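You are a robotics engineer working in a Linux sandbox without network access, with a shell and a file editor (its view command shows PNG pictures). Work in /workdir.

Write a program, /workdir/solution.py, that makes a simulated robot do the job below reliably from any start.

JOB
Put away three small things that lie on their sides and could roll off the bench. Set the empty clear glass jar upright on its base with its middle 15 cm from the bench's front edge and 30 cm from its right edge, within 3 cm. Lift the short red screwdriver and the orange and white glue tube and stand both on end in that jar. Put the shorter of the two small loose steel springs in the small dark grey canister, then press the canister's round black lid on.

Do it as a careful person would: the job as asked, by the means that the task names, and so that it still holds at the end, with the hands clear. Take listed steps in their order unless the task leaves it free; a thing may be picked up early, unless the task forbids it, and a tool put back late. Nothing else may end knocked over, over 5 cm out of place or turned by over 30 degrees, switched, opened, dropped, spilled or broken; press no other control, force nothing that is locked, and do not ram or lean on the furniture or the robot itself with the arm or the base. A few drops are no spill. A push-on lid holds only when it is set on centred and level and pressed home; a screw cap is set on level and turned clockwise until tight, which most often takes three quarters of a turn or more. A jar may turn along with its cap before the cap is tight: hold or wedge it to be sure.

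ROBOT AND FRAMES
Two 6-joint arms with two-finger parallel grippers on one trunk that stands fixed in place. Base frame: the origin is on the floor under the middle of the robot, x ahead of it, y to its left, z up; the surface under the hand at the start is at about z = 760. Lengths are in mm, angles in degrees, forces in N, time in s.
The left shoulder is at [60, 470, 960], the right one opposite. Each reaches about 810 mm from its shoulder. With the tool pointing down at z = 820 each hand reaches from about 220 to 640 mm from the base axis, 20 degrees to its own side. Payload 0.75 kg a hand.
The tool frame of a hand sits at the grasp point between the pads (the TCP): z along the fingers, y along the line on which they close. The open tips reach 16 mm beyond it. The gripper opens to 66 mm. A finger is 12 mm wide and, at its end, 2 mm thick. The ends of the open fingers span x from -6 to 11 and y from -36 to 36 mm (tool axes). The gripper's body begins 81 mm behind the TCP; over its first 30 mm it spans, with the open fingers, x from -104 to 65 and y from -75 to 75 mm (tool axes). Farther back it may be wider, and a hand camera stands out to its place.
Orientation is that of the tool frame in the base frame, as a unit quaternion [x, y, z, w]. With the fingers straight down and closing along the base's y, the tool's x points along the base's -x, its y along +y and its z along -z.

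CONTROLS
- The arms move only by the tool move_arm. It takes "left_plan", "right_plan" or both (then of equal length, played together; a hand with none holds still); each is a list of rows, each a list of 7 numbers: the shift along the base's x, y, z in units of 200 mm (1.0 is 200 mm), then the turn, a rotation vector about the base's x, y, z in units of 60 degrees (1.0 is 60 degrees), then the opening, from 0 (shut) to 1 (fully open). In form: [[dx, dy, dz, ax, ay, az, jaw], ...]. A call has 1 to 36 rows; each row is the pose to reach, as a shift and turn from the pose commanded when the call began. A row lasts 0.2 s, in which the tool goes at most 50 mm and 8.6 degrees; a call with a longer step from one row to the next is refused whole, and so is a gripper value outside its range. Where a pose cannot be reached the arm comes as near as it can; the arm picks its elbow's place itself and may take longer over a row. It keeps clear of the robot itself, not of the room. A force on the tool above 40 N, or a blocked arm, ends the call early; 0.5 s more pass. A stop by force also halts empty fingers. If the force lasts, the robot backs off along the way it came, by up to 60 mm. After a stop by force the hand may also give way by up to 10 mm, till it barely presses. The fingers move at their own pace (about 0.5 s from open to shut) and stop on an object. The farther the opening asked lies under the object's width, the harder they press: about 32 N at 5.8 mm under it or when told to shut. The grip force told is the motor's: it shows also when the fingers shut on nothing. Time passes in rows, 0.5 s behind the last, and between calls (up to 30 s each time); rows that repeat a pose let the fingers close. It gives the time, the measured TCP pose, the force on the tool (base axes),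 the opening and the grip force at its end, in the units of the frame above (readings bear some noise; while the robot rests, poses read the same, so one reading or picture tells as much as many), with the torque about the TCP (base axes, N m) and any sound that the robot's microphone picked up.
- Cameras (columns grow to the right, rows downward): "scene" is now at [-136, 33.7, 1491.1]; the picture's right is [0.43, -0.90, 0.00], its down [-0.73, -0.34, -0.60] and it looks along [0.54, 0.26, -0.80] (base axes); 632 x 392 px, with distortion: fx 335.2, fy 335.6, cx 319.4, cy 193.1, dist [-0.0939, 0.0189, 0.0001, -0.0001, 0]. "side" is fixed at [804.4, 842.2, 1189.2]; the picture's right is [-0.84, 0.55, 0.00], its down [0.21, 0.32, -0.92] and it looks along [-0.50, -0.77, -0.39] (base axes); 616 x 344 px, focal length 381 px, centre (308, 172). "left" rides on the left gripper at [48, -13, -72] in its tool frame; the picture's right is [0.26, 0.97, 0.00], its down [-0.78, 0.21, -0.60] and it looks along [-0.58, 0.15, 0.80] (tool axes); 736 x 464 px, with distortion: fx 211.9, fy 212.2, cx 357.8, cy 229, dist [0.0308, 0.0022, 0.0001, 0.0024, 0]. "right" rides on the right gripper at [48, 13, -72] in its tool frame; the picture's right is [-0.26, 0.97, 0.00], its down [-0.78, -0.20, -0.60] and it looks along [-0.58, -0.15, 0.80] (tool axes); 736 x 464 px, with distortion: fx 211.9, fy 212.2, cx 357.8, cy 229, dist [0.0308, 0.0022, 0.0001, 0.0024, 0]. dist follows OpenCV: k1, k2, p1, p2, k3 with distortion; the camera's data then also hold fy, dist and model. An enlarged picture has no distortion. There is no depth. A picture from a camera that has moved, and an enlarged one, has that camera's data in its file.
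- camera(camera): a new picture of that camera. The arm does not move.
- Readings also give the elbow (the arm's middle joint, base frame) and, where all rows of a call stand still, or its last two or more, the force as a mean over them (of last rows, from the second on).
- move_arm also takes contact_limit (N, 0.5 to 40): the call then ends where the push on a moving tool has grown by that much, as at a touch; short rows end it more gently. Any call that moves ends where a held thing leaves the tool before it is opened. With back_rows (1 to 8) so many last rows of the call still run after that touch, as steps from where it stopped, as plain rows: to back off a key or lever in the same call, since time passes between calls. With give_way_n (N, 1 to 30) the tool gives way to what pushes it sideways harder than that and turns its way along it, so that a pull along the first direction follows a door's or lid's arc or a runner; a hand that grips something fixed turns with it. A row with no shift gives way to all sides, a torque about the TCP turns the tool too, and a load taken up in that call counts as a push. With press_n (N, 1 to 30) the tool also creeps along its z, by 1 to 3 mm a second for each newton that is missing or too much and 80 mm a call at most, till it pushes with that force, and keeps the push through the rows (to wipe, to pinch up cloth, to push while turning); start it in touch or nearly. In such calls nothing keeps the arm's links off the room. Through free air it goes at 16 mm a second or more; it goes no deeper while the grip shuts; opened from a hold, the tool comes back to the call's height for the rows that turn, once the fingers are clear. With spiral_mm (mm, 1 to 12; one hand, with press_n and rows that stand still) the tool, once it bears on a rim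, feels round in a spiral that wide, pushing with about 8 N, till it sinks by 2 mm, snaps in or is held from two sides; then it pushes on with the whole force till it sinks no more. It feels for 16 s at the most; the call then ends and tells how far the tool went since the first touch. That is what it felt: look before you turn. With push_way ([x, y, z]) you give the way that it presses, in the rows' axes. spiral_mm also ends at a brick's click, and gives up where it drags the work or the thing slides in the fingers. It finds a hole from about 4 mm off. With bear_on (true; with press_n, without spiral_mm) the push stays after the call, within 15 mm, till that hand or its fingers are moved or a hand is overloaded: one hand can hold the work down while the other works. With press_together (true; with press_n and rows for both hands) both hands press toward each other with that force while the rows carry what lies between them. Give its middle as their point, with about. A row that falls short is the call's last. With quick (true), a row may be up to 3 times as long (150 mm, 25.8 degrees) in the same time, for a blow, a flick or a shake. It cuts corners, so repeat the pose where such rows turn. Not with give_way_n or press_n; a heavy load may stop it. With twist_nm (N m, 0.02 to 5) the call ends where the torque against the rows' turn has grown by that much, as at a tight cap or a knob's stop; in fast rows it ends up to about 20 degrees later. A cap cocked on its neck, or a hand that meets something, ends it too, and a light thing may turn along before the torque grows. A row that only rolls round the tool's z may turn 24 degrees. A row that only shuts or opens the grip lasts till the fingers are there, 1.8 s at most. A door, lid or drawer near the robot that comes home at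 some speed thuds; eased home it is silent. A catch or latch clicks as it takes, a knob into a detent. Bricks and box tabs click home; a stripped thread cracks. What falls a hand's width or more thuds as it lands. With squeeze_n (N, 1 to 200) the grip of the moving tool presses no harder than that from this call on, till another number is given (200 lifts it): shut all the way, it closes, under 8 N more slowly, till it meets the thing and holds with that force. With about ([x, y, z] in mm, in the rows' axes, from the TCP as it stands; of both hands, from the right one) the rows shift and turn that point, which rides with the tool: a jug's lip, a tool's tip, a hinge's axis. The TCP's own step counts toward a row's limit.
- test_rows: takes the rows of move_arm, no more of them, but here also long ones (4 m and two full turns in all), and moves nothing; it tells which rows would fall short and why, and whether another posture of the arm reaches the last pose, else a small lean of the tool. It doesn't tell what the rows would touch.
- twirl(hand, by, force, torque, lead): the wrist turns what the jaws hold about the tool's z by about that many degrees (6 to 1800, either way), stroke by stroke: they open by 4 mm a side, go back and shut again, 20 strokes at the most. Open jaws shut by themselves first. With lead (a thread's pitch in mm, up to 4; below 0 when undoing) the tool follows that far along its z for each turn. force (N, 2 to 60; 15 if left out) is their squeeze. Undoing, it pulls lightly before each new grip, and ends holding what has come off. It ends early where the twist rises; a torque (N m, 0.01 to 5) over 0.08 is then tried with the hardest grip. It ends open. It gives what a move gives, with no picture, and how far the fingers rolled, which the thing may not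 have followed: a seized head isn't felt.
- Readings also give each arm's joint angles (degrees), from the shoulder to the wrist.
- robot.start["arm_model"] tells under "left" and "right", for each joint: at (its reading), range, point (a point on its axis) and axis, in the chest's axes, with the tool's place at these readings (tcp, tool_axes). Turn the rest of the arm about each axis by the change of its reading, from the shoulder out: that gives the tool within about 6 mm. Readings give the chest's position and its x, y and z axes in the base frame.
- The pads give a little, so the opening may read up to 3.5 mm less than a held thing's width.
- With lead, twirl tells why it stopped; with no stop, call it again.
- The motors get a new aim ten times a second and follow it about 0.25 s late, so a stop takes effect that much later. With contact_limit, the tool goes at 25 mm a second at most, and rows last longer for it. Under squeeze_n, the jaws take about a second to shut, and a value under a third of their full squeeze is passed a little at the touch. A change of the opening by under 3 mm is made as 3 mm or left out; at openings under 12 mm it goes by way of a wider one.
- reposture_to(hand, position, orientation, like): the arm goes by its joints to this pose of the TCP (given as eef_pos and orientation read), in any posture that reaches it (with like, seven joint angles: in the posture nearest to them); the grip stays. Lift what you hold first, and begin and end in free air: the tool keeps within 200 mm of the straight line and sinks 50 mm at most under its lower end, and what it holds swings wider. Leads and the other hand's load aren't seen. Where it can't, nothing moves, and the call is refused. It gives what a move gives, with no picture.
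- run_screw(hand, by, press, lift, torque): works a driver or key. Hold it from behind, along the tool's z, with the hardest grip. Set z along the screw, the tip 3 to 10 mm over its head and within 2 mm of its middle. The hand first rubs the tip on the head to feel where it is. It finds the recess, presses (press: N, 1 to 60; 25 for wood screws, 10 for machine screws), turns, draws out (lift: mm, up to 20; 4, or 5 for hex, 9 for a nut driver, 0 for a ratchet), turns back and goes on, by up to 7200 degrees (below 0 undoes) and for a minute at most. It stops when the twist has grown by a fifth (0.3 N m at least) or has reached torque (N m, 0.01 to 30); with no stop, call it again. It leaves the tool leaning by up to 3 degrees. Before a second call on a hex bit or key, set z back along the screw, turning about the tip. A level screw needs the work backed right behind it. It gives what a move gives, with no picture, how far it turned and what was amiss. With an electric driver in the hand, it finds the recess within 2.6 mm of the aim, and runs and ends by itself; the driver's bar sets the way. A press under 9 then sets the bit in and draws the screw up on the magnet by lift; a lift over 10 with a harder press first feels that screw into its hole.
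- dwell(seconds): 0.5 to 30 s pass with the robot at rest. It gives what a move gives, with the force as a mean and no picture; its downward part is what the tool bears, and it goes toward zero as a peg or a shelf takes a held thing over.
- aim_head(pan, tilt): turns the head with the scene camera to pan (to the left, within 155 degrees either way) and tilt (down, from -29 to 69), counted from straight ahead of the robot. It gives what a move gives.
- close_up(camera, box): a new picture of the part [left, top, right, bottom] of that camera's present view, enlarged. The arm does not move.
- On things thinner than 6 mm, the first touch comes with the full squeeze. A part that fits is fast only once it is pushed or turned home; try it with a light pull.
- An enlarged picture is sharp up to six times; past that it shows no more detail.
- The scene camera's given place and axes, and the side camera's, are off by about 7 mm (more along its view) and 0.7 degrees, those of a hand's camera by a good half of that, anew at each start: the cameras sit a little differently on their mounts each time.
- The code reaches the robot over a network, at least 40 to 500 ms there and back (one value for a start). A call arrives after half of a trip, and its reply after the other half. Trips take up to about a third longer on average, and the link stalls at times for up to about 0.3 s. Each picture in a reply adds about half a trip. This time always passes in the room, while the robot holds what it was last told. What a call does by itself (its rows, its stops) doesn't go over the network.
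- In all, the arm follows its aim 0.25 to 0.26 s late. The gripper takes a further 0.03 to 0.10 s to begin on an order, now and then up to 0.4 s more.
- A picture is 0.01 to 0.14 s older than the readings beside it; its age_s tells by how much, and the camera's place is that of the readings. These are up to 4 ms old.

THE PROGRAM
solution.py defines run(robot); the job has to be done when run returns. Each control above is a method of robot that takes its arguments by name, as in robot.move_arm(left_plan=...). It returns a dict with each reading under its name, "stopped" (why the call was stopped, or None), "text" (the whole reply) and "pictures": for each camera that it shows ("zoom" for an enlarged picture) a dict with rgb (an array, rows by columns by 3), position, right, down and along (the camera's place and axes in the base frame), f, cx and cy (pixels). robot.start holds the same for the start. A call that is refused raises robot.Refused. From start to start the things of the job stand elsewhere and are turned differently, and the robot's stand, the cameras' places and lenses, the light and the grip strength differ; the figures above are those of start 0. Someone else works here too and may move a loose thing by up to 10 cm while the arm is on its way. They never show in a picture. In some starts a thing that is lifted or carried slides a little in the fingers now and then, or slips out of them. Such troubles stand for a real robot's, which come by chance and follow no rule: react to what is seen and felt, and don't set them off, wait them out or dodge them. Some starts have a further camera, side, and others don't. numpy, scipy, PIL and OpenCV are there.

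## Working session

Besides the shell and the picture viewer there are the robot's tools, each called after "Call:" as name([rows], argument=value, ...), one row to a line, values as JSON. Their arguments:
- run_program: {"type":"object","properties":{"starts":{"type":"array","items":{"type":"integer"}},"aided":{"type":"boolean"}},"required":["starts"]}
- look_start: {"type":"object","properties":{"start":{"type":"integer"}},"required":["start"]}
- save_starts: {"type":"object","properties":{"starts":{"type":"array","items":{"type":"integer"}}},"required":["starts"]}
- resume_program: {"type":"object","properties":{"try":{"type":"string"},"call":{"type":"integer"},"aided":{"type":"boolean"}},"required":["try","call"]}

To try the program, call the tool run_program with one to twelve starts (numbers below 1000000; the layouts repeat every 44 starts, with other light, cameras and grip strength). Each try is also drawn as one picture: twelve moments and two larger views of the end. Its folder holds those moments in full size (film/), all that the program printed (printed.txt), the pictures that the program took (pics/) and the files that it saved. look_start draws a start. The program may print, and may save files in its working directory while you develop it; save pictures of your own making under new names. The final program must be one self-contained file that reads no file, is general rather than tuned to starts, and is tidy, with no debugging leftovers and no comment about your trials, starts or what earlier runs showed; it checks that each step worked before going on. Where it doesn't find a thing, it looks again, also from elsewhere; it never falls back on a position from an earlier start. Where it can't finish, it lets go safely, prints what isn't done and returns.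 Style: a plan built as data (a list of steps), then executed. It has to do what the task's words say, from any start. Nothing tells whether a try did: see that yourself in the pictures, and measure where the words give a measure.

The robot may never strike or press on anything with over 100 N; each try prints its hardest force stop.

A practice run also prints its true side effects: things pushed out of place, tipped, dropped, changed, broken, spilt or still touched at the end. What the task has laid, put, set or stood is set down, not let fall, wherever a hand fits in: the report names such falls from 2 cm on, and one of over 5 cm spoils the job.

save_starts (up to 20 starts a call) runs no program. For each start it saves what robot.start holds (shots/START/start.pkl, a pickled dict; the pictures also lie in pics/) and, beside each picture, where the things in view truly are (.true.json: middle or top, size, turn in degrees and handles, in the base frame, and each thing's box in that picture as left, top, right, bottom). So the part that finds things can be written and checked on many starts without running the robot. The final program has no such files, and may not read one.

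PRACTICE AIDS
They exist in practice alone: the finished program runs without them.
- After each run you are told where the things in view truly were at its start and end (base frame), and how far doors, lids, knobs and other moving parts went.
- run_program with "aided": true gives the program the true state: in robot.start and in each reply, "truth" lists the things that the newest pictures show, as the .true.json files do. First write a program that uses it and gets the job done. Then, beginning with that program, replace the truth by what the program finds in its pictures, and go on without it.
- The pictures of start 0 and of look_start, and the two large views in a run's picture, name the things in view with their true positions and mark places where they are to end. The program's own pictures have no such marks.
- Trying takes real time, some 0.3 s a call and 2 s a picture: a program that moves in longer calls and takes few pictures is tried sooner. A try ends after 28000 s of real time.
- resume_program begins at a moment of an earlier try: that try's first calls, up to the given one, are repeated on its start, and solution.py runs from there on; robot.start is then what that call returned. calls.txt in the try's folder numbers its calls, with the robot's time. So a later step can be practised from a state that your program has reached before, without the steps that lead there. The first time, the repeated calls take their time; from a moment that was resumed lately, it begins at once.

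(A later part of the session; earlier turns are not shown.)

```bash
cd /workdir && cat src/g_job.py
```

```text
# ---------------------------------------------------------------- the job

JAR_PLACE = (150, 300)  # from the bench's front edge and right edge
FLOOR = 4  # of the jar and of the canister, over the bench
LID_SEAT = 45.3  # height of the closed lid's lower edge over the bench

# How a lying thing goes into a vessel.
Errand = collections.namedtuple('Errand', [
    'thing', 'vessel',
    'picks',    # places along its axis at which it is picked up, to be tried in turn
    'hold',     # the place along its axis at which the second hand takes it
    'force',    # of the grip
    'aside',    # how far from the vessel's middle it is stood
    'depth',    # how far the fingers may go into the vessel
    'opening',  # by how much they open there
    'stiff'])   # the cost of each degree by which the hand leans there


class Job(Hands):
    """The steps of the job, and the tests of whether each is done."""
    reviewed = False

    # ---- bench

    def bench_known(self):
        return self.bench is not None

    def look_over_bench(self):
        for arm in reversed(self.arms):
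            self.body.go(arm, PARK[arm.name])
        self.body.call('aim_head', pan=15, tilt=50)
        self.views = survey(self.body)
        found = calibrate(self.body, self.views)
        self.map_bench()
        touches = [self.feel_bench(arm) for arm in self.arms]
        adjust(self.body, self.views, found, 0.008, [touch for touch in touches if touch])
        self.map_bench()

    def map_bench(self):
        self.bench = Bench(self.views)
        for name in ('jar', 'canister', 'lid', 'screwdriver', 'tube'):
            thing = self.things[name]
            if self.spot(thing, self.views) and not thing.lying:
                self.bench.forget(thing.middle, thing.radius + 18)

    def feel_bench(self, arm):
        """Rest the shut fingers lightly on a bare part of the bench; returns the readings there."""
        options = [(cost + pitch / 5, [(arm, tool)], tool)
                   for (cost, spot), pitch in itertools.product(self.bare_spots(40), (0, 15))
                   for tool in [pads_at(facing(self.heading(arm, spot), pitch), spot)]]
        tool = self.easiest(options, 'touch the bench')
        self.body.jaws(arm, 0)
        self.bring(arm, shifted(tool, UP * 60))
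        self.move(arm, shifted(tool, UP * 9), stride=20)
        self.body.press(arm, 3)
        touch, miss = (arm, arm.joints, arm.told), lowest(arm.pose, fingers(0)) - TABLE
        self.note('touch', arm.name, round(miss, 1), arm.force)  #dev
        self.rise(arm, 70)
        return touch if abs(miss) < 8 else None

    # ---- jar

    def jar_placed(self):
        jar = self.things['jar']
        return (jar.known and not self.holder(jar)
                and np.linalg.norm((jar.middle - self.bench.at(*JAR_PLACE))[:2]) < 20)

    def jar_goal(self):
        """The jar's place, edged away from a canister that stands close by."""
        goal, canister = self.bench.at(*JAR_PLACE, self.things['jar'].length / 2), self.things['canister']
        if canister.known:
            away = (goal - canister.middle) * [1, 1, 0]
            goal = goal + unit(away) * np.clip(90 - np.linalg.norm(away), 0, 10)
        return goal

    def pinch_wall(self, arm, middle, turn, pitch, side):
        """The pose that has one finger inside the jar and one outside."""
        jar, depth, heading = self.things['jar'], 15, self.heading(arm, middle) + turn
        rotation = facing(heading, pitch)
        ahead = flat(heading) * depth / 2 * np.tan(np.radians(pitch))
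        return pads_at(rotation, middle + side * (jar.radius - 1.5) * rotation[:, 1] + ahead
                       + UP * (jar.length / 2 - depth))

    def place_jar(self):
        jar, goal, turns, at_goal = self.things['jar'], self.jar_goal(), (0, -25, 25), None

        def choose():
            nonlocal at_goal
            options = []
            for arm, pitch, side, first, last in itertools.product(
                    self.free_arms(), range(0, 41, 5), (-1, 1), turns, turns):
                start = self.pinch_wall(arm, jar.middle, first, pitch, side)
                end = self.pinch_wall(arm, goal, last, pitch, side)
                options.append((pitch / 5 + abs(first) / 10 + abs(last) / 10 + self.crowding(jar, start, 20),
                                [(arm, start), (arm, end)], (arm, start, end)))
            arm, start, at_goal = self.easiest(options, 'carry the jar')
            self.body.jaws(arm, 20)
            return arm, start

        self.locate(jar)
        if self.jar_placed():
            return
        arm, tool = self.home_in(jar, choose, (75,))
        self.settle(arm, shifted(tool, UP * 28), 2)
        self.settle(arm, tool, 2)
        self.grip(arm, jar, 4, 200, centred=False)
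        self.carry_low(arm, at_goal)
        self.touch_down(arm, at_goal, 1.5)
        self.release(arm, 14)
        self.rise(arm, 30)
        self.move(arm, backed(arm.pose, 60))
        self.refit(jar, arm)
        for thing in self.contents(jar):
            self.look_into(jar, thing, arm)

    def carry_low(self, arm, target):
        """Carry the jar just over the bench, round or if need be over other things."""
        start, rim = arm.pose, arm.load.points()
        aside = unit(np.cross(UP, target[:3, 3] - start[:3, 3]))
        for thing in self.contents(arm.load.thing):
            thing.known = False
        options = []
        for lift, bend in itertools.product((18, 70), (0, -30, 30, -60, 60, -100, 100)):
            way = [start, shifted(blend(start, target, 0.5), aside * bend), target]
            way = [shifted(tool, UP * lift) for tool in way]
            room = min(self.clearance(apply(blend(a, b, share), rim)).min()
                       for a, b in zip(way, way[1:]) for share in np.linspace(0, 1, 12))
            options.append((lift / 5 + abs(bend) / 20 + max(16 - room, 0) ** 2 / 4,
                            [(arm, tool) for tool in way], way))
        way = self.easiest(options, 'find a way for the jar')
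        self.move(arm, way[0], stride=10)
        self.move(arm, *way[1:], stride=20)
        self.settle(arm, shifted(target, UP * 8), 3)

    # ---- picking up and putting down

    def grasps(self, arm, thing, s):
        """Options for taking a lying thing from above, its lower end towards the hand's camera."""
        heading, point = heading_of(thing.axis), thing.at(s)
        ends = fingers(thing.grip_width(s) + 7)[:, :4].reshape(-1, 3) - PADS
        for pitch, roll in itertools.product(range(-35, 36, 5), range(-21, 22, 7)):
            rotation = rot(flat(heading) * np.radians(roll)) @ facing(heading, pitch)
            depth = min((point[2] + (ends @ rotation[2]).min() - TABLE - 0.5) / -rotation[2, 2], 6.0)
            if depth > 1.2:
                tool = pads_at(rotation, point + rotation[:, 2] * depth)
                yield ((pitch - 10) ** 2 / 80 + roll ** 2 / 30 + 3 * max(3.5 - depth, 0) ** 2,
                       [(arm, tool)], (arm, tool))

    def pick_lying(self, arms, thing, errand):
        """Pick a thing up with whichever of these hands finds it easiest; returns that one."""
        s = errand.picks[thing.misses % len(errand.picks)]
        width = thing.grip_width(s)

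        def choose():
            options = [option for arm in arms for option in self.grasps(arm, thing, s)]
            arm, tool = self.easiest(options, f'take the {thing.name}')
            self.body.jaws(arm, 50)
            return arm, tool

        arm, tool = self.home_in(thing, choose, (80, 35))
        self.body.jaws(arm, width + 7)
        self.settle(arm, shifted(tool, UP * (width + 2)), 0.9)
        self.take_from_bench(arm, thing, tool, width, errand.force)
        return arm

    def take_from_bench(self, arm, thing, tool, width, force):
        """Go down to a pose, to a touch if the fingers end near the bench, grip and lift."""
        grazing = lowest(tool, fingers(arm.gap)) < TABLE + 2
        thing.misses += 1
        short = self.touch_down(arm, tool, 2.0 if grazing else 0.0)
        if short > 3.5:
            raise Trouble(f'the fingers did not get down beside the {thing.name}')
        self.grip(arm, thing, width, force)
        thing.misses -= 1
        self.rise(arm, 70)

    def lay_down(self, arm, taker=None):
        """Set the load down as flat as can be on a bare spot, within easy reach of a taker if given."""
        load, thing, options = arm.load, arm.load.thing, []
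        rise = thing.lying[1] if thing.lying else np.pi / 2
        level = np.degrees(rise + np.arctan2(load.axis[2], -load.axis[0]))
        pitches = {level, *np.clip(level, [-40, -20], [40, 20])} if not taker else [level]
        points = np.r_[load.points(), fingers(arm.gap + 5)[:, :4].reshape(-1, 3)]
        for (cost, spot), turn, roll, pitch in itertools.product(
                self.bare_spots(thing.extent + 12), (0, -30, 30, -60, 60),
                (0, -10, 10, -20, 20) if thing.lying else [0], pitches):
            heading = self.heading(taker or arm, spot) + turn
            rotation = rot(flat(heading) * np.radians(roll)) @ facing(heading, pitch)
            tool = pose(rotation, spot - rotation @ load.middle)
            tool = shifted(tool, UP * (TABLE - lowest(tool, points)))
            drop = lowest(tool, load.points()) - TABLE
            poses = [(arm, tool)] + ([(taker, pads_at(facing(heading, 10), spot))] if taker else [])
            options.append((cost + abs(turn) / 15 + abs(roll) / 4 + abs(pitch - level) / 2 + 4 * drop, poses, tool))
        tool = self.easiest(options, f'set the {thing.name} down', 150)
        self.bring(arm, shifted(tool, UP * 70))
        self.settle(arm, shifted(tool, UP * 10), 2)
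        self.touch_down(arm, tool, 0.5)
        self.release(arm, 6)
        self.body.call('dwell', seconds=1.5)
        self.rise(arm, 70, stride=12)
        thing.middle, thing.axis = thing.resting(*thing.middle[:2], np.radians(heading_of(thing.axis)))

    # ---- screwdriver, tube and spring

    def stowed(self, errand):
        return self.things[errand.thing].vessel is self.things[errand.vessel]

    def stow(self, errand):
        """One hand picks the thing up; the other takes its upper end and lowers it into its vessel."""
        thing, vessel = self.things[errand.thing], self.things[errand.vessel]
        if not self.holder(thing):
            self.locate(thing)
        self.locate(vessel)
        arm = self.holder(thing)
        if not arm or arm.load.held_at < (errand.hold + max(errand.picks)) / 2:
            taker, lean = self.choose_taker(thing, vessel, errand)
            giver = self.other(taker)
            if not arm and not self.can_take(giver, thing, errand):
                arm = self.pick_lying(self.arms, thing, errand)
            if arm is taker:
                self.lay_down(taker, giver)
            if not giver.load:
                self.pick_lying([giver], thing, errand)
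            arm = self.hand_over(giver, errand, lean)
        self.lower_into(arm, vessel, errand)

    def can_take(self, arm, thing, errand):
        with contextlib.suppress(Unreachable):
            return bool(self.easiest(self.grasps(arm, thing, errand.picks[0]), f'take the {thing.name}', 40))
        return False

    def choose_taker(self, thing, vessel, errand):
        """The hand that is to lower the thing into its vessel, and its lean there."""
        options, holder = [], self.holder(thing)
        for arm in self.arms:
            direct = holder is self.other(arm) if holder else self.can_take(self.other(arm), thing, errand)
            for (cost, heading, foot), lean in itertools.product(self.ways_in(arm, errand), range(12, 46, 3)):
                tool = pads_at(facing(heading, lean), foot + UP * errand.hold)
                tool = raised(tool, tool[2, 3] + self.too_deep(tool, errand))
                options.append((cost + errand.stiff * (lean - 12) + 20 * (not direct), [(arm, tool)], (arm, lean)))
        return self.easiest(options, f'reach into the {vessel.name}', 200)

    def hand_over(self, giver, errand, lean):
        """Pass the load to the other hand, which takes its upper end at an angle of lean to its axis."""
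        taker, thing = self.other(giver), giver.load.thing
        tilt = np.degrees(np.arccos(giver.load.axis[2]))
        spread = np.clip(180 + lean - tilt, 112, 150)

        def taking(heading):
            slant = np.degrees(np.arctan2(thing.axis @ flat(heading), thing.axis[2]))
            return pads_at(facing(heading + 180, spread + tilt - 180 + slant), thing.at(errand.hold))

        options = []
        for back, left, height, turn, share in itertools.product(
                (140, 110, 170), (210, 250, 180), (150, 175), (0, -15, 15), (0, -6, 6)):
            heading = (-90 if giver.name == 'left' else 90) + turn
            tool = pads_at(facing(heading, spread / 2 + share), self.bench.at(back, left, height))
            giver.load.follow(tool)
            cost = abs(turn) / 8 + abs(share) / 4 + (height - 150 + abs(back - 140) + abs(left - 210)) / 30
            options.append((cost, [(giver, tool), (taker, taking(heading))], (tool, heading)))
        giver.load.follow(giver.pose)
        tool, heading = self.easiest(options, f'pass the {thing.name} on')
        self.body.jaws(taker, thing.width(errand.hold) + 16)
        self.bring(giver, tool)
        self.travel(taker, backed(taking(heading), 45))
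        for distance, within in ((20, 1.5), (0, 1.0)):
            self.inspect(giver, 'left', 'right', 'scene')
            self.settle(taker, backed(taking(heading), distance), within)
        self.grip(taker, thing, thing.width(errand.hold), errand.force)
        self.release(giver, 14)
        self.move(giver, backed(giver.pose, 50), stride=15)
        self.check_load(taker)
        self.inspect(taker, 'left', 'right', 'scene')
        return taker

    def crowding(self, vessel, tool, gap, *points):
        """The cost of coming down to a pose too near what stands in a vessel."""
        sections = fingers(gap).reshape(2, -1, 4, 3)
        edges = np.linspace(sections[:, :3], sections[:, 1:4], 4).reshape(-1, 3)
        points = np.concatenate([apply(tool, edges), *points])
        points = np.concatenate([points + UP * height for height in (0, 12, 25, 40)])
        return sum(2 * max(4 - thing.distance(points).min(), 0) ** 2 for thing in self.contents(vessel))

    def ways_in(self, arm, errand):
        """(cost, heading, foot) for the ways in which a hand may stand a thing in its vessel."""
        thing, vessel = copy.copy(self.things[errand.thing]), self.things[errand.vessel]
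        usual, floor = self.heading(arm, vessel.middle), vessel.at(FLOOR)
        if not self.contents(vessel):
            return [(abs(turn) / 8, usual + turn, floor - flat(usual + turn) * errand.aside)
                    for turn in (0, -15, 15, -30, 30, -50, 50, -75, 75)]
        ways = []
        for side, turn in itertools.product(range(0, 360, 10), (0, -30, 30, -90, 90, 180)):
            foot = floor + flat(side) * errand.aside
            thing.middle, thing.axis = foot + UP * thing.length / 2, UP
            tool = pads_at(facing(side + turn, 12), thing.at(errand.hold))
            gap = thing.width(errand.hold) + errand.opening / 2
            room = min(other.distance(thing.middle[None])[0] for other in self.contents(vessel))
            ways.append((self.crowding(vessel, tool, gap, thing.rim_points()) + abs(turn) / 15 - room / 2 + 9,
                         side + turn, foot))
        return sorted(ways, key=lambda way: way[0])[:40]

    def too_deep(self, tool, errand):
        """By how much the fingers at a pose go deeper into the vessel than they may."""
        vessel = self.things[errand.vessel]
        return max(vessel.at(vessel.length)[2] - errand.depth - lowest(tool, fingers(0)), 0)

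    def lower_into(self, arm, vessel, errand):
        """Lower the load upright into a vessel, let go, and see that it stays there."""
        thing = arm.load.thing

        def choose():
            options = []
            for (cost, heading, foot), tilt in itertools.product(self.ways_in(arm, errand), (0, 5, 10)):
                tool = arm.load.upright(heading, foot, tilt)
                tool = shifted(tool, UP * self.too_deep(tool, errand))
                options.append((cost + 4 * tilt + angle_between(tool, arm.pose) / 30, [(arm, tool)], tool))
            return self.easiest(options, f'reach into the {vessel.name}', 200)

        tool = self.bring_over(arm, vessel, choose)
        if not self.jar_placed():
            raise Trouble('the jar has been moved')
        self.settle(arm, shifted(tool, UP * self.headroom(arm, vessel, tool)), 1.0)
        self.settle(arm, shifted(tool, UP * 10), 1.2)
        if self.touch_down(arm, tool, 0.5) > 8:
            raise Trouble(f'the {thing.name} did not go into the {vessel.name}')
        self.body.zoom(arm.name, vessel.middle, 55)  #dev
        self.note('held', self.true(thing), 'vessel', self.true(vessel))  #dev
        self.release(arm, errand.opening)
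        if thing.length < vessel.length - errand.depth - FLOOR:
            self.body.jaws(arm, 0)
        self.rise(arm, 80, stride=12)
        self.look_into(vessel, thing, arm)
        self.note('after', self.true(thing), 'vessel', self.true(vessel))  #dev
        if not thing.vessel:
            raise Trouble(f'the {thing.name} did not stay in the {vessel.name}')

    def look_into(self, vessel, thing, arm):
        """See whether a thing is in a vessel; in the jar it has to stand or lean on its end."""
        self.body.jaws(arm, 50)
        if vessel is self.things['canister']:
            arm = self.look_from_above(vessel, 90)
            self.refit(vessel, arm)
            self.locate(vessel)
            score = glint(self.pictures(vessel, [arm.name])[0], vessel)
            self.note('glint', round(score, 2))  #dev
            thing.known = score > 0.0
            thing.middle, thing.axis = vessel.at(FLOOR + thing.length / 2), UP
        else:
            views = self.pictures(vessel, [arm.name, 'scene'], 65)
            middle, axis, score = fit_on_end(thing, views, vessel.at(FLOOR), thing.at(0))
            self.note('on end', thing.name, round(score, 2), 'vs truth', self.off(thing, middle, axis), views, thing, middle, axis)  #dev
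            thing.known = score > 0.1 and np.linalg.norm((middle - vessel.middle)[:2]) < vessel.radius
            if thing.known:
                thing.middle, thing.axis = middle, axis
        thing.vessel = vessel if thing.known else None

    # ---- lid

    def lid_on(self):
        return self.things['lid'].vessel is self.things['canister']

    def close_canister(self):
        lid, canister = self.things['lid'], self.things['canister']
        self.locate(canister)
        arm = self.holder(lid) or self.pick_lid()

        def choose():
            tools = [arm.load.upright(self.heading(arm, canister.middle) + turn, canister.at(canister.length))
                     for turn in range(-60, 61, 15)]
            return self.easiest([(angle_between(tool, arm.pose) / 15, [(arm, tool)], tool) for tool in tools],
                                'reach the canister', 200)

        tool = self.bring_over(arm, canister, choose)
        self.settle(arm, shifted(tool, UP * 10), 1.5)
        self.settle(arm, shifted(tool, UP * 3), 0.6)
        self.note('before', self.true(lid), 'vessel', self.true(canister))  #dev
        self.body.sounds = ''
        self.touch_down(arm, tool, 2.0)
        self.body.press(arm, 16, spiral_mm=4)
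        self.note('pressed', self.body.sounds, self.body.reply['stopped'], difference(arm.pose, tool)[0], self.true(lid), 'vessel', self.true(canister))  #dev
        self.check_load(arm)
        if 'snap' not in self.body.sounds:
            raise Trouble('the lid did not snap on')
        canister.middle = np.r_[lid.middle[:2], canister.middle[2]]
        lid.vessel, lid.base = canister, TABLE + LID_SEAT
        self.release(arm, 14)
        self.rise(arm, 60)
        self.note('after', self.true(lid), 'vessel', self.true(canister))  #dev

    def pick_lid(self):
        """Take the lid by its sides with a hand that also reaches the canister; returns that hand."""
        lid, canister = self.things['lid'], self.things['canister']

        def holding(arm, place, turn, pitch):
            heading, lean = self.heading(arm, place) + turn, np.radians(pitch)
            corner = FINGER[0, 1] * (UP * np.sin(lean) + flat(heading) * np.cos(lean) * min(pitch / 25, 1))
            return pads_at(facing(heading, pitch), place + corner + UP * 0.5)

        def choose():
            options = []
            for arm, pitch, first, last in itertools.product(
                    self.arms, range(0, 41, 5), (0, -30, 30, -60, 60), (0, -30, 30)):
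                start, end = holding(arm, lid.at(0), first, pitch), holding(arm, canister.at(LID_SEAT), last, pitch)
                near = self.clearance(apply(start, fingers(50)[:, :12].reshape(-1, 3)), lid).min()
                options.append((pitch / 3 + abs(first) / 10 + abs(last) / 10 + max(8 - near, 0) ** 2 / 2,
                                [(arm, start), (arm, end)], (arm, start)))
            arm, start = self.easiest(options, 'bring the lid to the canister')
            self.body.jaws(arm, 50)
            return arm, start

        arm, tool = self.home_in(lid, choose, (80, 30))
        self.settle(arm, shifted(tool, UP * 10), 0.9)
        self.take_from_bench(arm, lid, tool, 2 * lid.radius, 200)
        return arm

    # ---- the end, and trouble

    def was_reviewed(self):
        return self.reviewed

    def review(self):
        """Look at the result once more; what is amiss then counts as not done."""
        jar, lid = self.things['jar'], self.things['lid']
        if not self.refit(lid, self.look_from_above(lid)):
            lid.vessel, self.things['canister'].known = None, False
        arm = self.look_from_above(jar, 150)
        if self.refit(jar, arm):
            for thing in self.contents(jar):
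                self.look_into(jar, thing, arm)
        self.reviewed = True

    def back_off(self):
        """Bring both hands out into free air; a jar is first set down where it is."""
        jar = self.things['jar']
        for arm in sorted(self.arms, key=lambda arm: arm.load is not None):
            with contextlib.suppress(Trouble):
                if self.holder(jar) is arm:
                    self.touch_down(arm, shifted(arm.pose, -UP * (jar.at(0)[2] - TABLE)), 1.5)
                    self.release(arm, 14)
                if not arm.load and np.linalg.norm(arm.pose[:3, 3] - self.other(arm).pose[:3, 3]) < 120:
                    self.move(arm, backed(arm.pose, 60), stride=15)
                elif arm.pose[2, 3] < TABLE + 170:
                    self.rise(arm, TABLE + 180 - arm.pose[2, 3], stride=12)

    def finish(self):
        """Set down whatever is still held and take the hands away."""
        for arm in self.arms if self.bench else ():
            with contextlib.suppress(Trouble):
                if arm.load:
                    self.lay_down(arm)
                self.park(arm)


SCREWDRIVER = Errand('screwdriver', 'jar', picks=(42, 44, 39), hold=67, force=200,
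                     aside=11.5, depth=25, opening=14, stiff=0.4)
TUBE = Errand('tube', 'jar', picks=(20, 18, 24), hold=47, force=20,
              aside=14, depth=25, opening=6, stiff=1.5)
SPRING = Errand('spring', 'canister', picks=(6, 7, 5), hold=20.5, force=15,
                aside=0, depth=5.5, opening=5.5, stiff=0.8)

Step = collections.namedtuple('Step', 'what action done details')
PLAN = [Step('look over the bench', Job.look_over_bench, Job.bench_known, ()),
        Step('set the jar at its place', Job.place_jar, Job.jar_placed, ()),
        Step('stand the screwdriver in the jar', Job.stow, Job.stowed, (SCREWDRIVER,)),
        Step('stand the glue tube in the jar', Job.stow, Job.stowed, (TUBE,)),
        Step('put the short spring in the canister', Job.stow, Job.stowed, (SPRING,)),
        Step('press the lid on the canister', Job.close_canister, Job.lid_on, ()),
        Step('look over the result', Job.review, Job.was_reviewed, ())]
TRIES = 6


def run(robot):
    """Work on the first step that is not done, until all are or one has had all its tries."""
    job, tries = Job(robot), collections.Counter()
    while True:
        undone = [step for step in PLAN if not step.done(job, *step.details)]
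        if not undone or tries[undone[0].what] == TRIES:
            break
        step, job.reviewed = undone[0], False
        tries[step.what] += 1
        job.note('==', step.what)  #dev
        try:
            step.action(job, *step.details)
        except Trouble as trouble:
            print(f'Could not {step.what} at this try: {trouble}.')
            job.note('TROUBLE', trouble)  #dev
            job.back_off()
    job.finish()
    for step in undone:
        print(f'Not done: {step.what}.')
```

```bash
cd /workdir && cat src/d_vision.py src/e_bench.py
```

```text
# ---------------------------------------------------------------- finding things

# A tint turns a picture (and its pixels per mm) into an image in which a thing is bright.

def darkness(rgb, scale=None):
    return -2 * np.log(rgb.mean(-1, dtype=np.float32) + 12)


def haze(rgb, scale):
    """Darkness, scaled up for the faint edges of glass."""
    return 4 * darkness(rgb)


def greyness(rgb, scale):
    """Mid grey, as bare steel looks from afar in a picture with a white bench."""
    low, high = np.float32(rgb.min(-1)), np.float32(rgb.max(-1))
    return np.clip(np.minimum(195 - high, low - 30) / 50, 0, 1) * (low > 0.7 * high)


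def vividness(pale, strong):
    """Adds up two measures of a colour: one that is met through glass or glare, and a strict one."""
    return np.clip(pale - 0.5, 0, 1) + np.clip(strong - 0.5, 0, 1)


def redness(rgb, scale):
    r, g, b = np.moveaxis(rgb / (np.float32(rgb[..., :1]) + 15), -1, 0)
    excess = r - np.maximum(g, b)
    return vividness(10 * (excess - 2 * np.maximum(g - b, 0)), 3.5 * (excess - np.abs(g - b)))


def orangeness(rgb, scale):
    r, g, b = np.moveaxis(rgb / (np.float32(rgb[..., :1]) + 15), -1, 0)
    return vividness(7 * np.minimum(r - g, 2.5 * (g - b)), 4.5 * np.minimum(r - g, 2 * (g - b)))


def coils(rgb, scale):
    """Patches that are ribbed as finely as a spring."""
    blur = lambda image, mm: cv2.GaussianBlur(image, None, mm * scale)
    ripple = np.abs(blur(darkness(rgb), 0.14) - blur(darkness(rgb), 0.4))
    energy = blur(np.minimum(ripple, 0.12), 0.5)
    disc = cv2.getStructuringElement(cv2.MORPH_ELLIPSE, (int(2 * scale) * 2 + 1,) * 2)
    return 12 * cv2.morphologyEx(energy, cv2.MORPH_OPEN, disc)


FLANK, RIM, SEAM, FACE = range(4)


def flank(*profile):
    """Edges along both sides of a profile of (distance along the axis, radius)."""
    along, radius = np.array(profile, float).T
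    s = np.linspace(along[0], along[-1], int(min(np.ptp(along) / 3, 12)) + 3)[1:-1]
    slope = np.interp(s + 0.5, along, radius) - np.interp(s - 0.5, along, radius)
    return [(FLANK, a, np.interp(a, along, radius), side, -b, 1)
            for a, b in zip(s, slope) for side in (-1, 1)]


def circle_edge(kind, s, radius, outward=0, count=12):
    """Edges round a circle: a body's end (RIM), a change of paint (SEAM) or a top (FACE)."""
    return [(kind, s, radius, 2 * np.pi * (k + 0.5) / count, outward, kind != SEAM)
            for k in range(count)]


def drum(low, high, radius, count, kind=RIM):
    return (flank((low, radius), (high, radius)) + circle_edge(kind, low, radius, -1, count)
            + circle_edge(kind, high, radius, 1, count))


class Thing:
    """A body of revolution whose edges show in a tint. Its axis starts at the end to go down.

    level: the height at which it is sought from above. sure: the least match that confirms it.
    lying: height of its middle and rise of its axis, if it rests on its side. faint: the contrast
    beyond which an edge is not its own. afar: its tint from far off, if that is another.
    """

    def __init__(self, name, tint, profile, edges, level, sure=0.3, lying=None, faint=np.inf, afar=None):
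        self.name, self.tint, self.edges = name, tint, np.array(edges, float)
        self.profile = np.array(profile, float)
        self.length, self.radius = self.profile.max(0)
        self.extent = np.hypot(self.length / 2, self.radius)
        self.level, self.sure, self.lying, self.faint = level, sure, lying, faint
        self.afar = afar
        self.middle = self.axis = self.vessel = None
        self.known, self.passed, self.base, self.misses = False, False, TABLE, 0

    def at(self, s):
        return self.middle + self.axis * (s - self.length / 2)

    @property
    def frame(self):
        return pose(rot(UP * np.radians(heading_of(self.axis) if self.lying else 0)), self.middle)

    def rim_points(self):
        """Points on the surface, for telling how near it comes to others."""
        across = unit(np.cross(self.axis, [0.1, 0.7, 0.7]))
        ring = np.array([rot(self.axis * a) @ across for a in np.arange(12) * np.pi / 6])
        return np.concatenate([self.at(s) + ring * self.width(s) / 2
                               for s in np.linspace(0, self.length, 4)])

    def distance(self, points):
        """Roughly from points to the thing's surface."""
        along = (points - self.middle) @ self.axis
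        across = np.linalg.norm(points - self.middle - along[:, None] * self.axis, axis=1)
        return np.hypot(np.maximum(np.abs(along) - self.length / 2, 0),
                        np.maximum(across - self.width(along + self.length / 2) / 2, 0))

    def width(self, s):
        return 2 * np.interp(s, *self.profile.T)

    def grip_width(self, s):
        """The width between pads whose middles are at s."""
        return self.width(s + np.linspace(-6, 6, 5)).max()

    def resting(self, x, y, heading):
        """Middles and axes of the thing at rest on the bench."""
        x, y, heading = np.broadcast_arrays(x, y, heading)
        height, rise = self.lying or (self.length / 2, np.pi / 2)
        axis = np.stack([np.cos(heading) * np.cos(rise), np.sin(heading) * np.cos(rise),
                         np.full(x.shape, np.sin(rise))], -1)
        return np.stack([x, y, np.full(x.shape, self.base + height)], -1), axis

    def worth(self, contrast):
        """How well a step in the tint speaks for an edge of this thing."""
        return contrast / (np.abs(contrast) + 0.4) / (1 + (contrast / self.faint) ** 4)

    def outline(self, middles, axes, eye):
        """For each pose: edge points as seen from the eye, their normals, and which ones show."""
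        kind, s, radius, angle, axial, radial = self.edges.T
        axes = axes[:, None]
        centres = middles[:, None] + (s - self.length / 2)[:, None] * axes
        along = ((eye - centres) * axes).sum(-1)
        toward = eye - centres - along[..., None] * axes
        across = np.linalg.norm(toward, axis=-1) + 1e-6
        grazing = (radius - axial * along) / across
        angle = np.where(kind == FLANK, angle * np.arccos(np.clip(grazing, -1, 1)), angle)
        toward /= across[..., None]
        out = np.cos(angle)[..., None] * toward + np.sin(angle)[..., None] * np.cross(axes, toward)
        facing_eye, distance = np.cos(angle) * across - radius, np.hypot(along, across)
        shows = np.select([kind == FLANK, kind == RIM, kind == SEAM],
                          [np.abs(grazing) < 1, (facing_eye > 0) != (axial * along > 0),
                           facing_eye > 0.3 * distance], along > 0.15 * distance)
        return centres + radius[:, None] * out, axial[:, None] * axes + radial[:, None] * out, shows


def match(thing, parts, middles, axes, reach):
    """Mean contrast across the thing's edges, for each pose, over (view, tint, edges in sight)."""
    total, weight = 0, 0.1 * len(thing.edges)
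    for view, image, in_sight in parts:
        points, normals, shows = thing.outline(middles, axes, view.place)
        both = points + np.array([-reach, reach])[:, None, None, None] * normals
        inside, outside = view.sample(image, both)
        total = total + (thing.worth(inside - outside) * shows * in_sight).sum(1)
        weight = weight + (shows * in_sight).sum(1)
    return total / weight


def fit(thing, views, place, steps, spreads, reaches, scan=0):
    """Climb from zeros to the numbers whose pose, place(numbers), matches the views best.

    Edges are sought within each reach (mm) in turn; numbers beyond their spreads cost a little.
    The first move may go up to scan steps along the first two numbers.
    """
    numbers = np.zeros(len(steps))
    middle = place(numbers[None])[0][0]
    crops = [view.crop(middle, thing.extent + 20) for view in views]
    crops = [(view, thing.tint(view.rgb, view.scale(middle))) for view in crops if view is not None]
    if not crops:
        return numbers, 0.0
    near = [m for m in itertools.product((0, -1, 1), repeat=len(numbers)) if np.count_nonzero(m) <= 2]
    far = [m + near[0][2:] for m in itertools.product(range(-scan, scan + 1), repeat=2)]
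    for reach in reaches:
        parts = []
        for view, image in crops:
            points = thing.outline(*place(numbers[None]), view.place)[0][0]
            pixels = reach * view.scale(middle)
            parts.append((view, cv2.GaussianBlur(image, None, max(0.6 * pixels, 0.5)),
                          view.shows(points, pixels)))
        for size in (reach, reach / 2.5):
            for _ in range(8):
                trials, far = numbers + size * steps * np.array(near + far), []
                scores = (match(thing, parts, *place(trials), reach)
                          - 0.01 * np.log1p((trials / spreads) ** 2).sum(1))
                numbers = trials[scores.argmax()]
                if scores.argmax() == 0:
                    break
    return numbers, scores.max()


def fit_closely(thing, views, place, steps, spreads):
    """Middle, axis and match from enlarged pictures, for a thing near its guess or farther off."""
    fits = [fit(thing, views, place, steps, spreads, reaches, scan) for reaches, scan in (
        ((1.5, 0.8, 0.45), 0), ((0.9, 0.45), 8), ((4.0, 2.0, 0.9, 0.45), 0))]
    numbers, score = max(fits, key=lambda found: found[1])
    middles, axes = place(numbers[None])
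    return middles[0], axes[0], score


def best_views(views, point, count):
    """The views that show a point most closely and steeply."""
    worth = [view.sees(point[None])[0] * view.scale(point) * unit(view.place - point)[2]
             for view in views]
    return [views[k] for k in np.argsort(worth)[::-1][:count] if worth[k] > 0]


def top_view(views, grid):
    """Colours of a level grid: the median over the views, of which steep ones count most."""
    colours, weights = [], []
    for view in views:
        steep = unit(view.place - grid)[..., 2]
        weight = view.sees(grid) * (steep > 0.5) * steep ** 4 * np.minimum(view.scale(grid), 1.5) ** 2
        colours.append(view.sample(view.rgb, grid))
        weights.append(np.float32(weight))
    colours, weights = np.array(colours), np.array(weights)
    order = np.argsort(colours.sum(-1, dtype=np.uint16), 0)
    running = np.cumsum(np.take_along_axis(weights, order, 0), 0)
    median = np.take_along_axis(order, (running < 0.55 * running[-1]).sum(0)[None], 0)
    return np.take_along_axis(colours, median[..., None], 0)[0], running[-1] > 0


def guesses(thing, views, x_range, y_range, count, step=1.5):
    """Likely (x, y, heading) of a thing at rest, from a top view."""
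    grid = plane_grid(x_range, y_range, TABLE + thing.level, step)
    colours, seen = top_view(views, grid)
    pad = int(thing.length / step) + 20
    image = np.pad(cv2.GaussianBlur(thing.tint(colours, 1 / step), None, 0.8), pad, 'edge')
    rows, columns = seen.shape
    best, turned = np.full(seen.shape, -1.0), np.zeros(seen.shape)
    for heading in np.radians(np.arange(0, 360, 10) if thing.lying else [0]):
        middle, axis = thing.resting(np.zeros(1), 0, heading)
        points, normals, shows = (a[0] for a in thing.outline(middle, axis, np.array([1, 1, 1e5])))
        ends = (points[:, :2] + np.array([-2, 2])[:, None, None] * normals[:, :2])[:, shows]
        score = np.zeros(seen.shape, np.float32)
        for (x0, y0), (x1, y1) in zip(*(np.round(ends / step).astype(int) + pad)):
            score += thing.worth(image[y0:y0 + rows, x0:x0 + columns] - image[y1:y1 + rows, x1:x1 + columns])
        score /= shows.sum()
        turned[score > best] = heading
        best = np.maximum(best, score)
    peaks = np.argwhere(seen & (best == ndimage.maximum_filter(best, 11)))
    peaks = peaks[np.argsort(-best[tuple(peaks.T)])[:count]]
    return [(*grid[r, c, :2], turned[r, c]) for r, c in peaks]


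def at_rest(thing, x, y, heading):
    """The place, steps and spreads for fitting a resting thing near a guess."""
    def place(numbers):
        return thing.resting(x + numbers[:, 0], y + numbers[:, 1], heading + numbers[:, 2:].sum(1))

    count = 3 if thing.lying else 2
    return place, np.array([1, 1, 2.5 / thing.length])[:count], np.array([20, 20, 1])[:count]


def fit_resting(thing, views, middle, axis):
    return fit_closely(thing, views, *at_rest(thing, *middle[:2], np.radians(heading_of(axis))))


def fit_on_end(thing, views, floor):
    """Middle, axis and match of a thing in a jar: upright, unless it matches far better leaning."""
    def standing(foot, tilt):
        def place(numbers):
            tilts = np.tile(tilt, (len(numbers), 1))
            tilts[:, :numbers.shape[1] - 2] += numbers[:, 2:]
            axes = Rotation.from_rotvec(tilts).apply(UP)
            lift = thing.width(0) / 2 * np.linalg.norm(axes[:, :2], axis=1)
            return foot + np.c_[numbers[:, :2], lift] + axes * thing.length / 2, axes
        return place

    def best(places, count):
        scales = np.r_[1, 1, [2.5 / thing.length] * 2][:count], np.array([15, 15, 0.4, 0.4])[:count]
        places.sort(key=lambda place: -fit(thing, views, place, *scales, (2.5,))[1])
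        return max((fit_closely(thing, views, place, *scales) for place in places[:4]),
                   key=lambda found: found[2])

    ways = [(flat(heading), flat(heading + 90)) for heading in range(0, 360, 30)]
    upright = best([standing(floor + way * far, 0 * UP) for way, _ in ways for far in (7, 15)], 2)
    leaning = best([standing(floor - way * back + side * aside, side * tilt) for way, side in ways
                    for back, tilt in ((8, 0.4), (16, 0.6), (20, 0.85)) for aside in (-11, 0, 11)], 4)
    return upright if upright[2] > 0.8 * leaning[2] else leaning


def runs_on(view, thing, middle, axis):
    """Whether the thing's tint goes on beyond one of its ends, as that of a longer one does."""
    image = thing.tint(view.rgb, view.scale(middle))
    mean = lambda low, high: view.sample(image, middle + np.linspace(low, high, 9)[:, None] * axis).mean()
    end = thing.length / 2
    return max(mean(end + 3, end + 7), mean(-end - 7, -end - 3)) > 0.8 * mean(5 - end, end - 5)


def glint(view, canister):
    """How strongly bright metal shows deep inside the dark canister."""
    grid = plane_grid((-13, 13), (-13, 13), 0, 0.2)
    points = canister.at(canister.length) + grid
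    lower = points + (points - view.place) * 18 / (view.place[2] - points[..., 2:])
    deep = ((np.linalg.norm(grid, axis=-1) < 12) & view.sees(points)
            & (np.linalg.norm((lower - canister.middle)[..., :2], axis=-1) < 13))
    image = view.sample(darkness(view.rgb), points)
    ripple = cv2.GaussianBlur(image, None, 8) - cv2.GaussianBlur(image, None, 1.5)
    return np.percentile(ripple[deep], 98) if deep.sum() > 2000 else 0.0


def search(thing, views, x_range, y_range, count=20):
    """Fitted (middle, axis, match) for the likely places of a thing, the best first."""
    thing = copy.copy(thing)
    thing.tint = thing.afar or thing.tint
    fits = []
    for x, y, heading in guesses(thing, views, x_range, y_range, count):
        place, *rest = at_rest(thing, x, y, heading)
        nearest = best_views(views, np.array([x, y, TABLE + thing.level]), 8)
        numbers, score = fit(thing, nearest, place, *rest, (2.5, 1.2))
        fits.append((*(item[0] for item in place(numbers[None])), score))
    fits.sort(key=lambda found: -found[2])
    return [found for k, found in enumerate(fits)
            if all(np.linalg.norm(found[0] - better[0]) > 12 for better in fits[:k])]


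HANDLE = [(0, 7), (2, 9.6), (6, 12), (12, 13.3), (16, 13.4), (24, 12.6), (32, 10.8), (40, 8.8),
          (47, 8.1), (54, 8.8), (59, 9.6), (62, 9)]


def things():
    return {
        'jar': Thing('glass jar', haze, [(0, 31), (65, 31)], drum(0, 65, 31, 32), level=3, faint=4),
        'canister': Thing('canister', darkness, [(0, 15.5), (49, 15.5)],
                          circle_edge(FACE, 48.7, 14.15, count=36)
                          + circle_edge(FACE, 48.7, 15.3, count=36), level=49),
        'lid': Thing('canister lid', darkness, [(0, 17.7), (7, 17.7)], drum(0, 6.7, 17.3, 36), level=5),
        'screwdriver': Thing('screwdriver', redness, HANDLE + [(62.5, 2.7), (86, 2.7), (94, 0.5)],
                             flank(*HANDLE) + circle_edge(RIM, 0, 7, -1) + circle_edge(RIM, 62, 9, 1)
                             + circle_edge(FACE, 60.5, 9.4, count=18), level=11, lying=(10.2, -0.1)),
        'tube': Thing('glue tube', orangeness, [(0, 4.9), (15, 4.9), (20, 7.5), (53, 7.5), (57.3, 1.5)],
                      drum(0, 15, 4.9, 8) + drum(22.3, 31.3, 7.5, 10, SEAM)
                      + drum(34.8, 40.8, 7.5, 10, SEAM) + drum(48, 52.8, 7.5, 10, SEAM),
                      level=10, lying=(7.5, 0)),
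        'spring': Thing('short spring', coils, [(0, 4.3), (26.5, 4.3)], drum(0, 26.5, 4, 24),
                        level=4, sure=0.2, lying=(4.3, 0), afar=greyness)}


# ---------------------------------------------------------------- the bench

def find_corner(views):
    """Pose of the bench's front right corner; x runs to the back, y to the left."""
    grid = plane_grid((60, 560), (-420, 260), TABLE, 2)
    light = -cv2.GaussianBlur(darkness(top_view(views, grid)[0]), None, 0.8)
    found = []
    for heading in np.arange(-15, 15.1, 0.5):
        turn = rot(UP * np.radians(heading))
        cells = (grid @ turn.T - grid[0, 0]) / 2
        image = ndimage.map_coordinates(light, [cells[..., 1], cells[..., 0]], order=1, mode='nearest')
        front = np.gradient(image, axis=1)[160:280, :160].mean(0)
        column = front.argmax()
        right = np.gradient(image, axis=0)[:200, column + 8:column + 70].mean(1)
        found.append((front.max() + right.max(), min(front.max(), right.max()),
                      pose(turn, turn @ grid[right.argmax(), column])))
    _, weaker, corner = max(found, key=lambda item: item[0])
    if weaker < 0.1:
        raise Trouble("the bench's edges were not found")
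    return corner


def taken_or_bare(view):
    """Per pixel: 0 where hidden, 1 on the bare bench or its green mat, 2 on anything else."""
    r, g, b = np.moveaxis(np.float32(view.rgb), -1, 0)
    low, high = view.rgb.min(-1), view.rgb.max(-1)
    bare = (low > 125) & (low > 0.8 * high) | (g > 1.3 * np.maximum(r, b)) & (g > 70)
    bare = cv2.morphologyEx(np.uint8(bare), cv2.MORPH_OPEN, np.ones((3, 3), np.uint8))
    return np.uint8(view.free > 0) * (2 - bare)


class Bench:
    """The bench's place, and the distance from any point to its walls and the clutter on it."""
    CELL = 5
    DEPTH, WIDTH = 570, 800
    SIDE_WALL = (183, 255)  # how far behind the front edge it begins, and its height

    def __init__(self, views):
        self.corner = find_corner(views)
        self.grid = plane_grid((100, 920), (-400, 720), TABLE, self.CELL)
        self.heights = np.zeros(self.grid.shape[:2])
        marks = [taken_or_bare(view) for view in views]
        for height in range(5, 111, self.CELL):
            bare = taken = 0
            for view, mark in zip(views, marks):
                found = view.sample(mark, self.grid + UP * height, smooth=False)
                behind = self.grid + (self.grid - view.place) * height / (view.place[2] - TABLE - height)
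                bare = bare + (found == 1)
                taken = taken + ((found == 2) & self.holds(behind))
            self.heights[(bare <= 0.06 * taken) & (taken >= 8)] = height + 3
        back, left, _ = np.moveaxis(apply(inverse(self.corner), self.grid), -1, 0)
        begins, height = self.SIDE_WALL
        self.heights[(back > begins) & (left < 2) & (left > -24)] = height
        self.heights[back > self.DEPTH + 15] = height
        self.field = None

    def at(self, back, left, height=0.0):
        return apply(self.corner, [back, left, height])

    def holds(self, points):
        back, left, _ = np.moveaxis(apply(inverse(self.corner), points), -1, 0)
        return (back > 0) & (back < self.DEPTH) & (left > 0) & (left < self.WIDTH)

    def forget(self, point, radius):
        """Take a thing that is tracked by itself out of the clutter."""
        near = np.linalg.norm((self.grid - point)[..., :2], axis=-1) < radius
        self.heights[near & (self.heights < 80)] = 0
        self.field = None

    def distance(self, points):
        if self.field is None:
            empty = np.arange(0.5, 70) * self.CELL > self.heights[..., None]
            self.field = (ndimage.distance_transform_edt(empty) - 0.5) * self.CELL
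        cells = (points - self.grid[0, 0]) / self.CELL - [0, 0, 0.5]
        return ndimage.map_coordinates(self.field, cells.T[[1, 0, 2]], order=1, mode='nearest')
```

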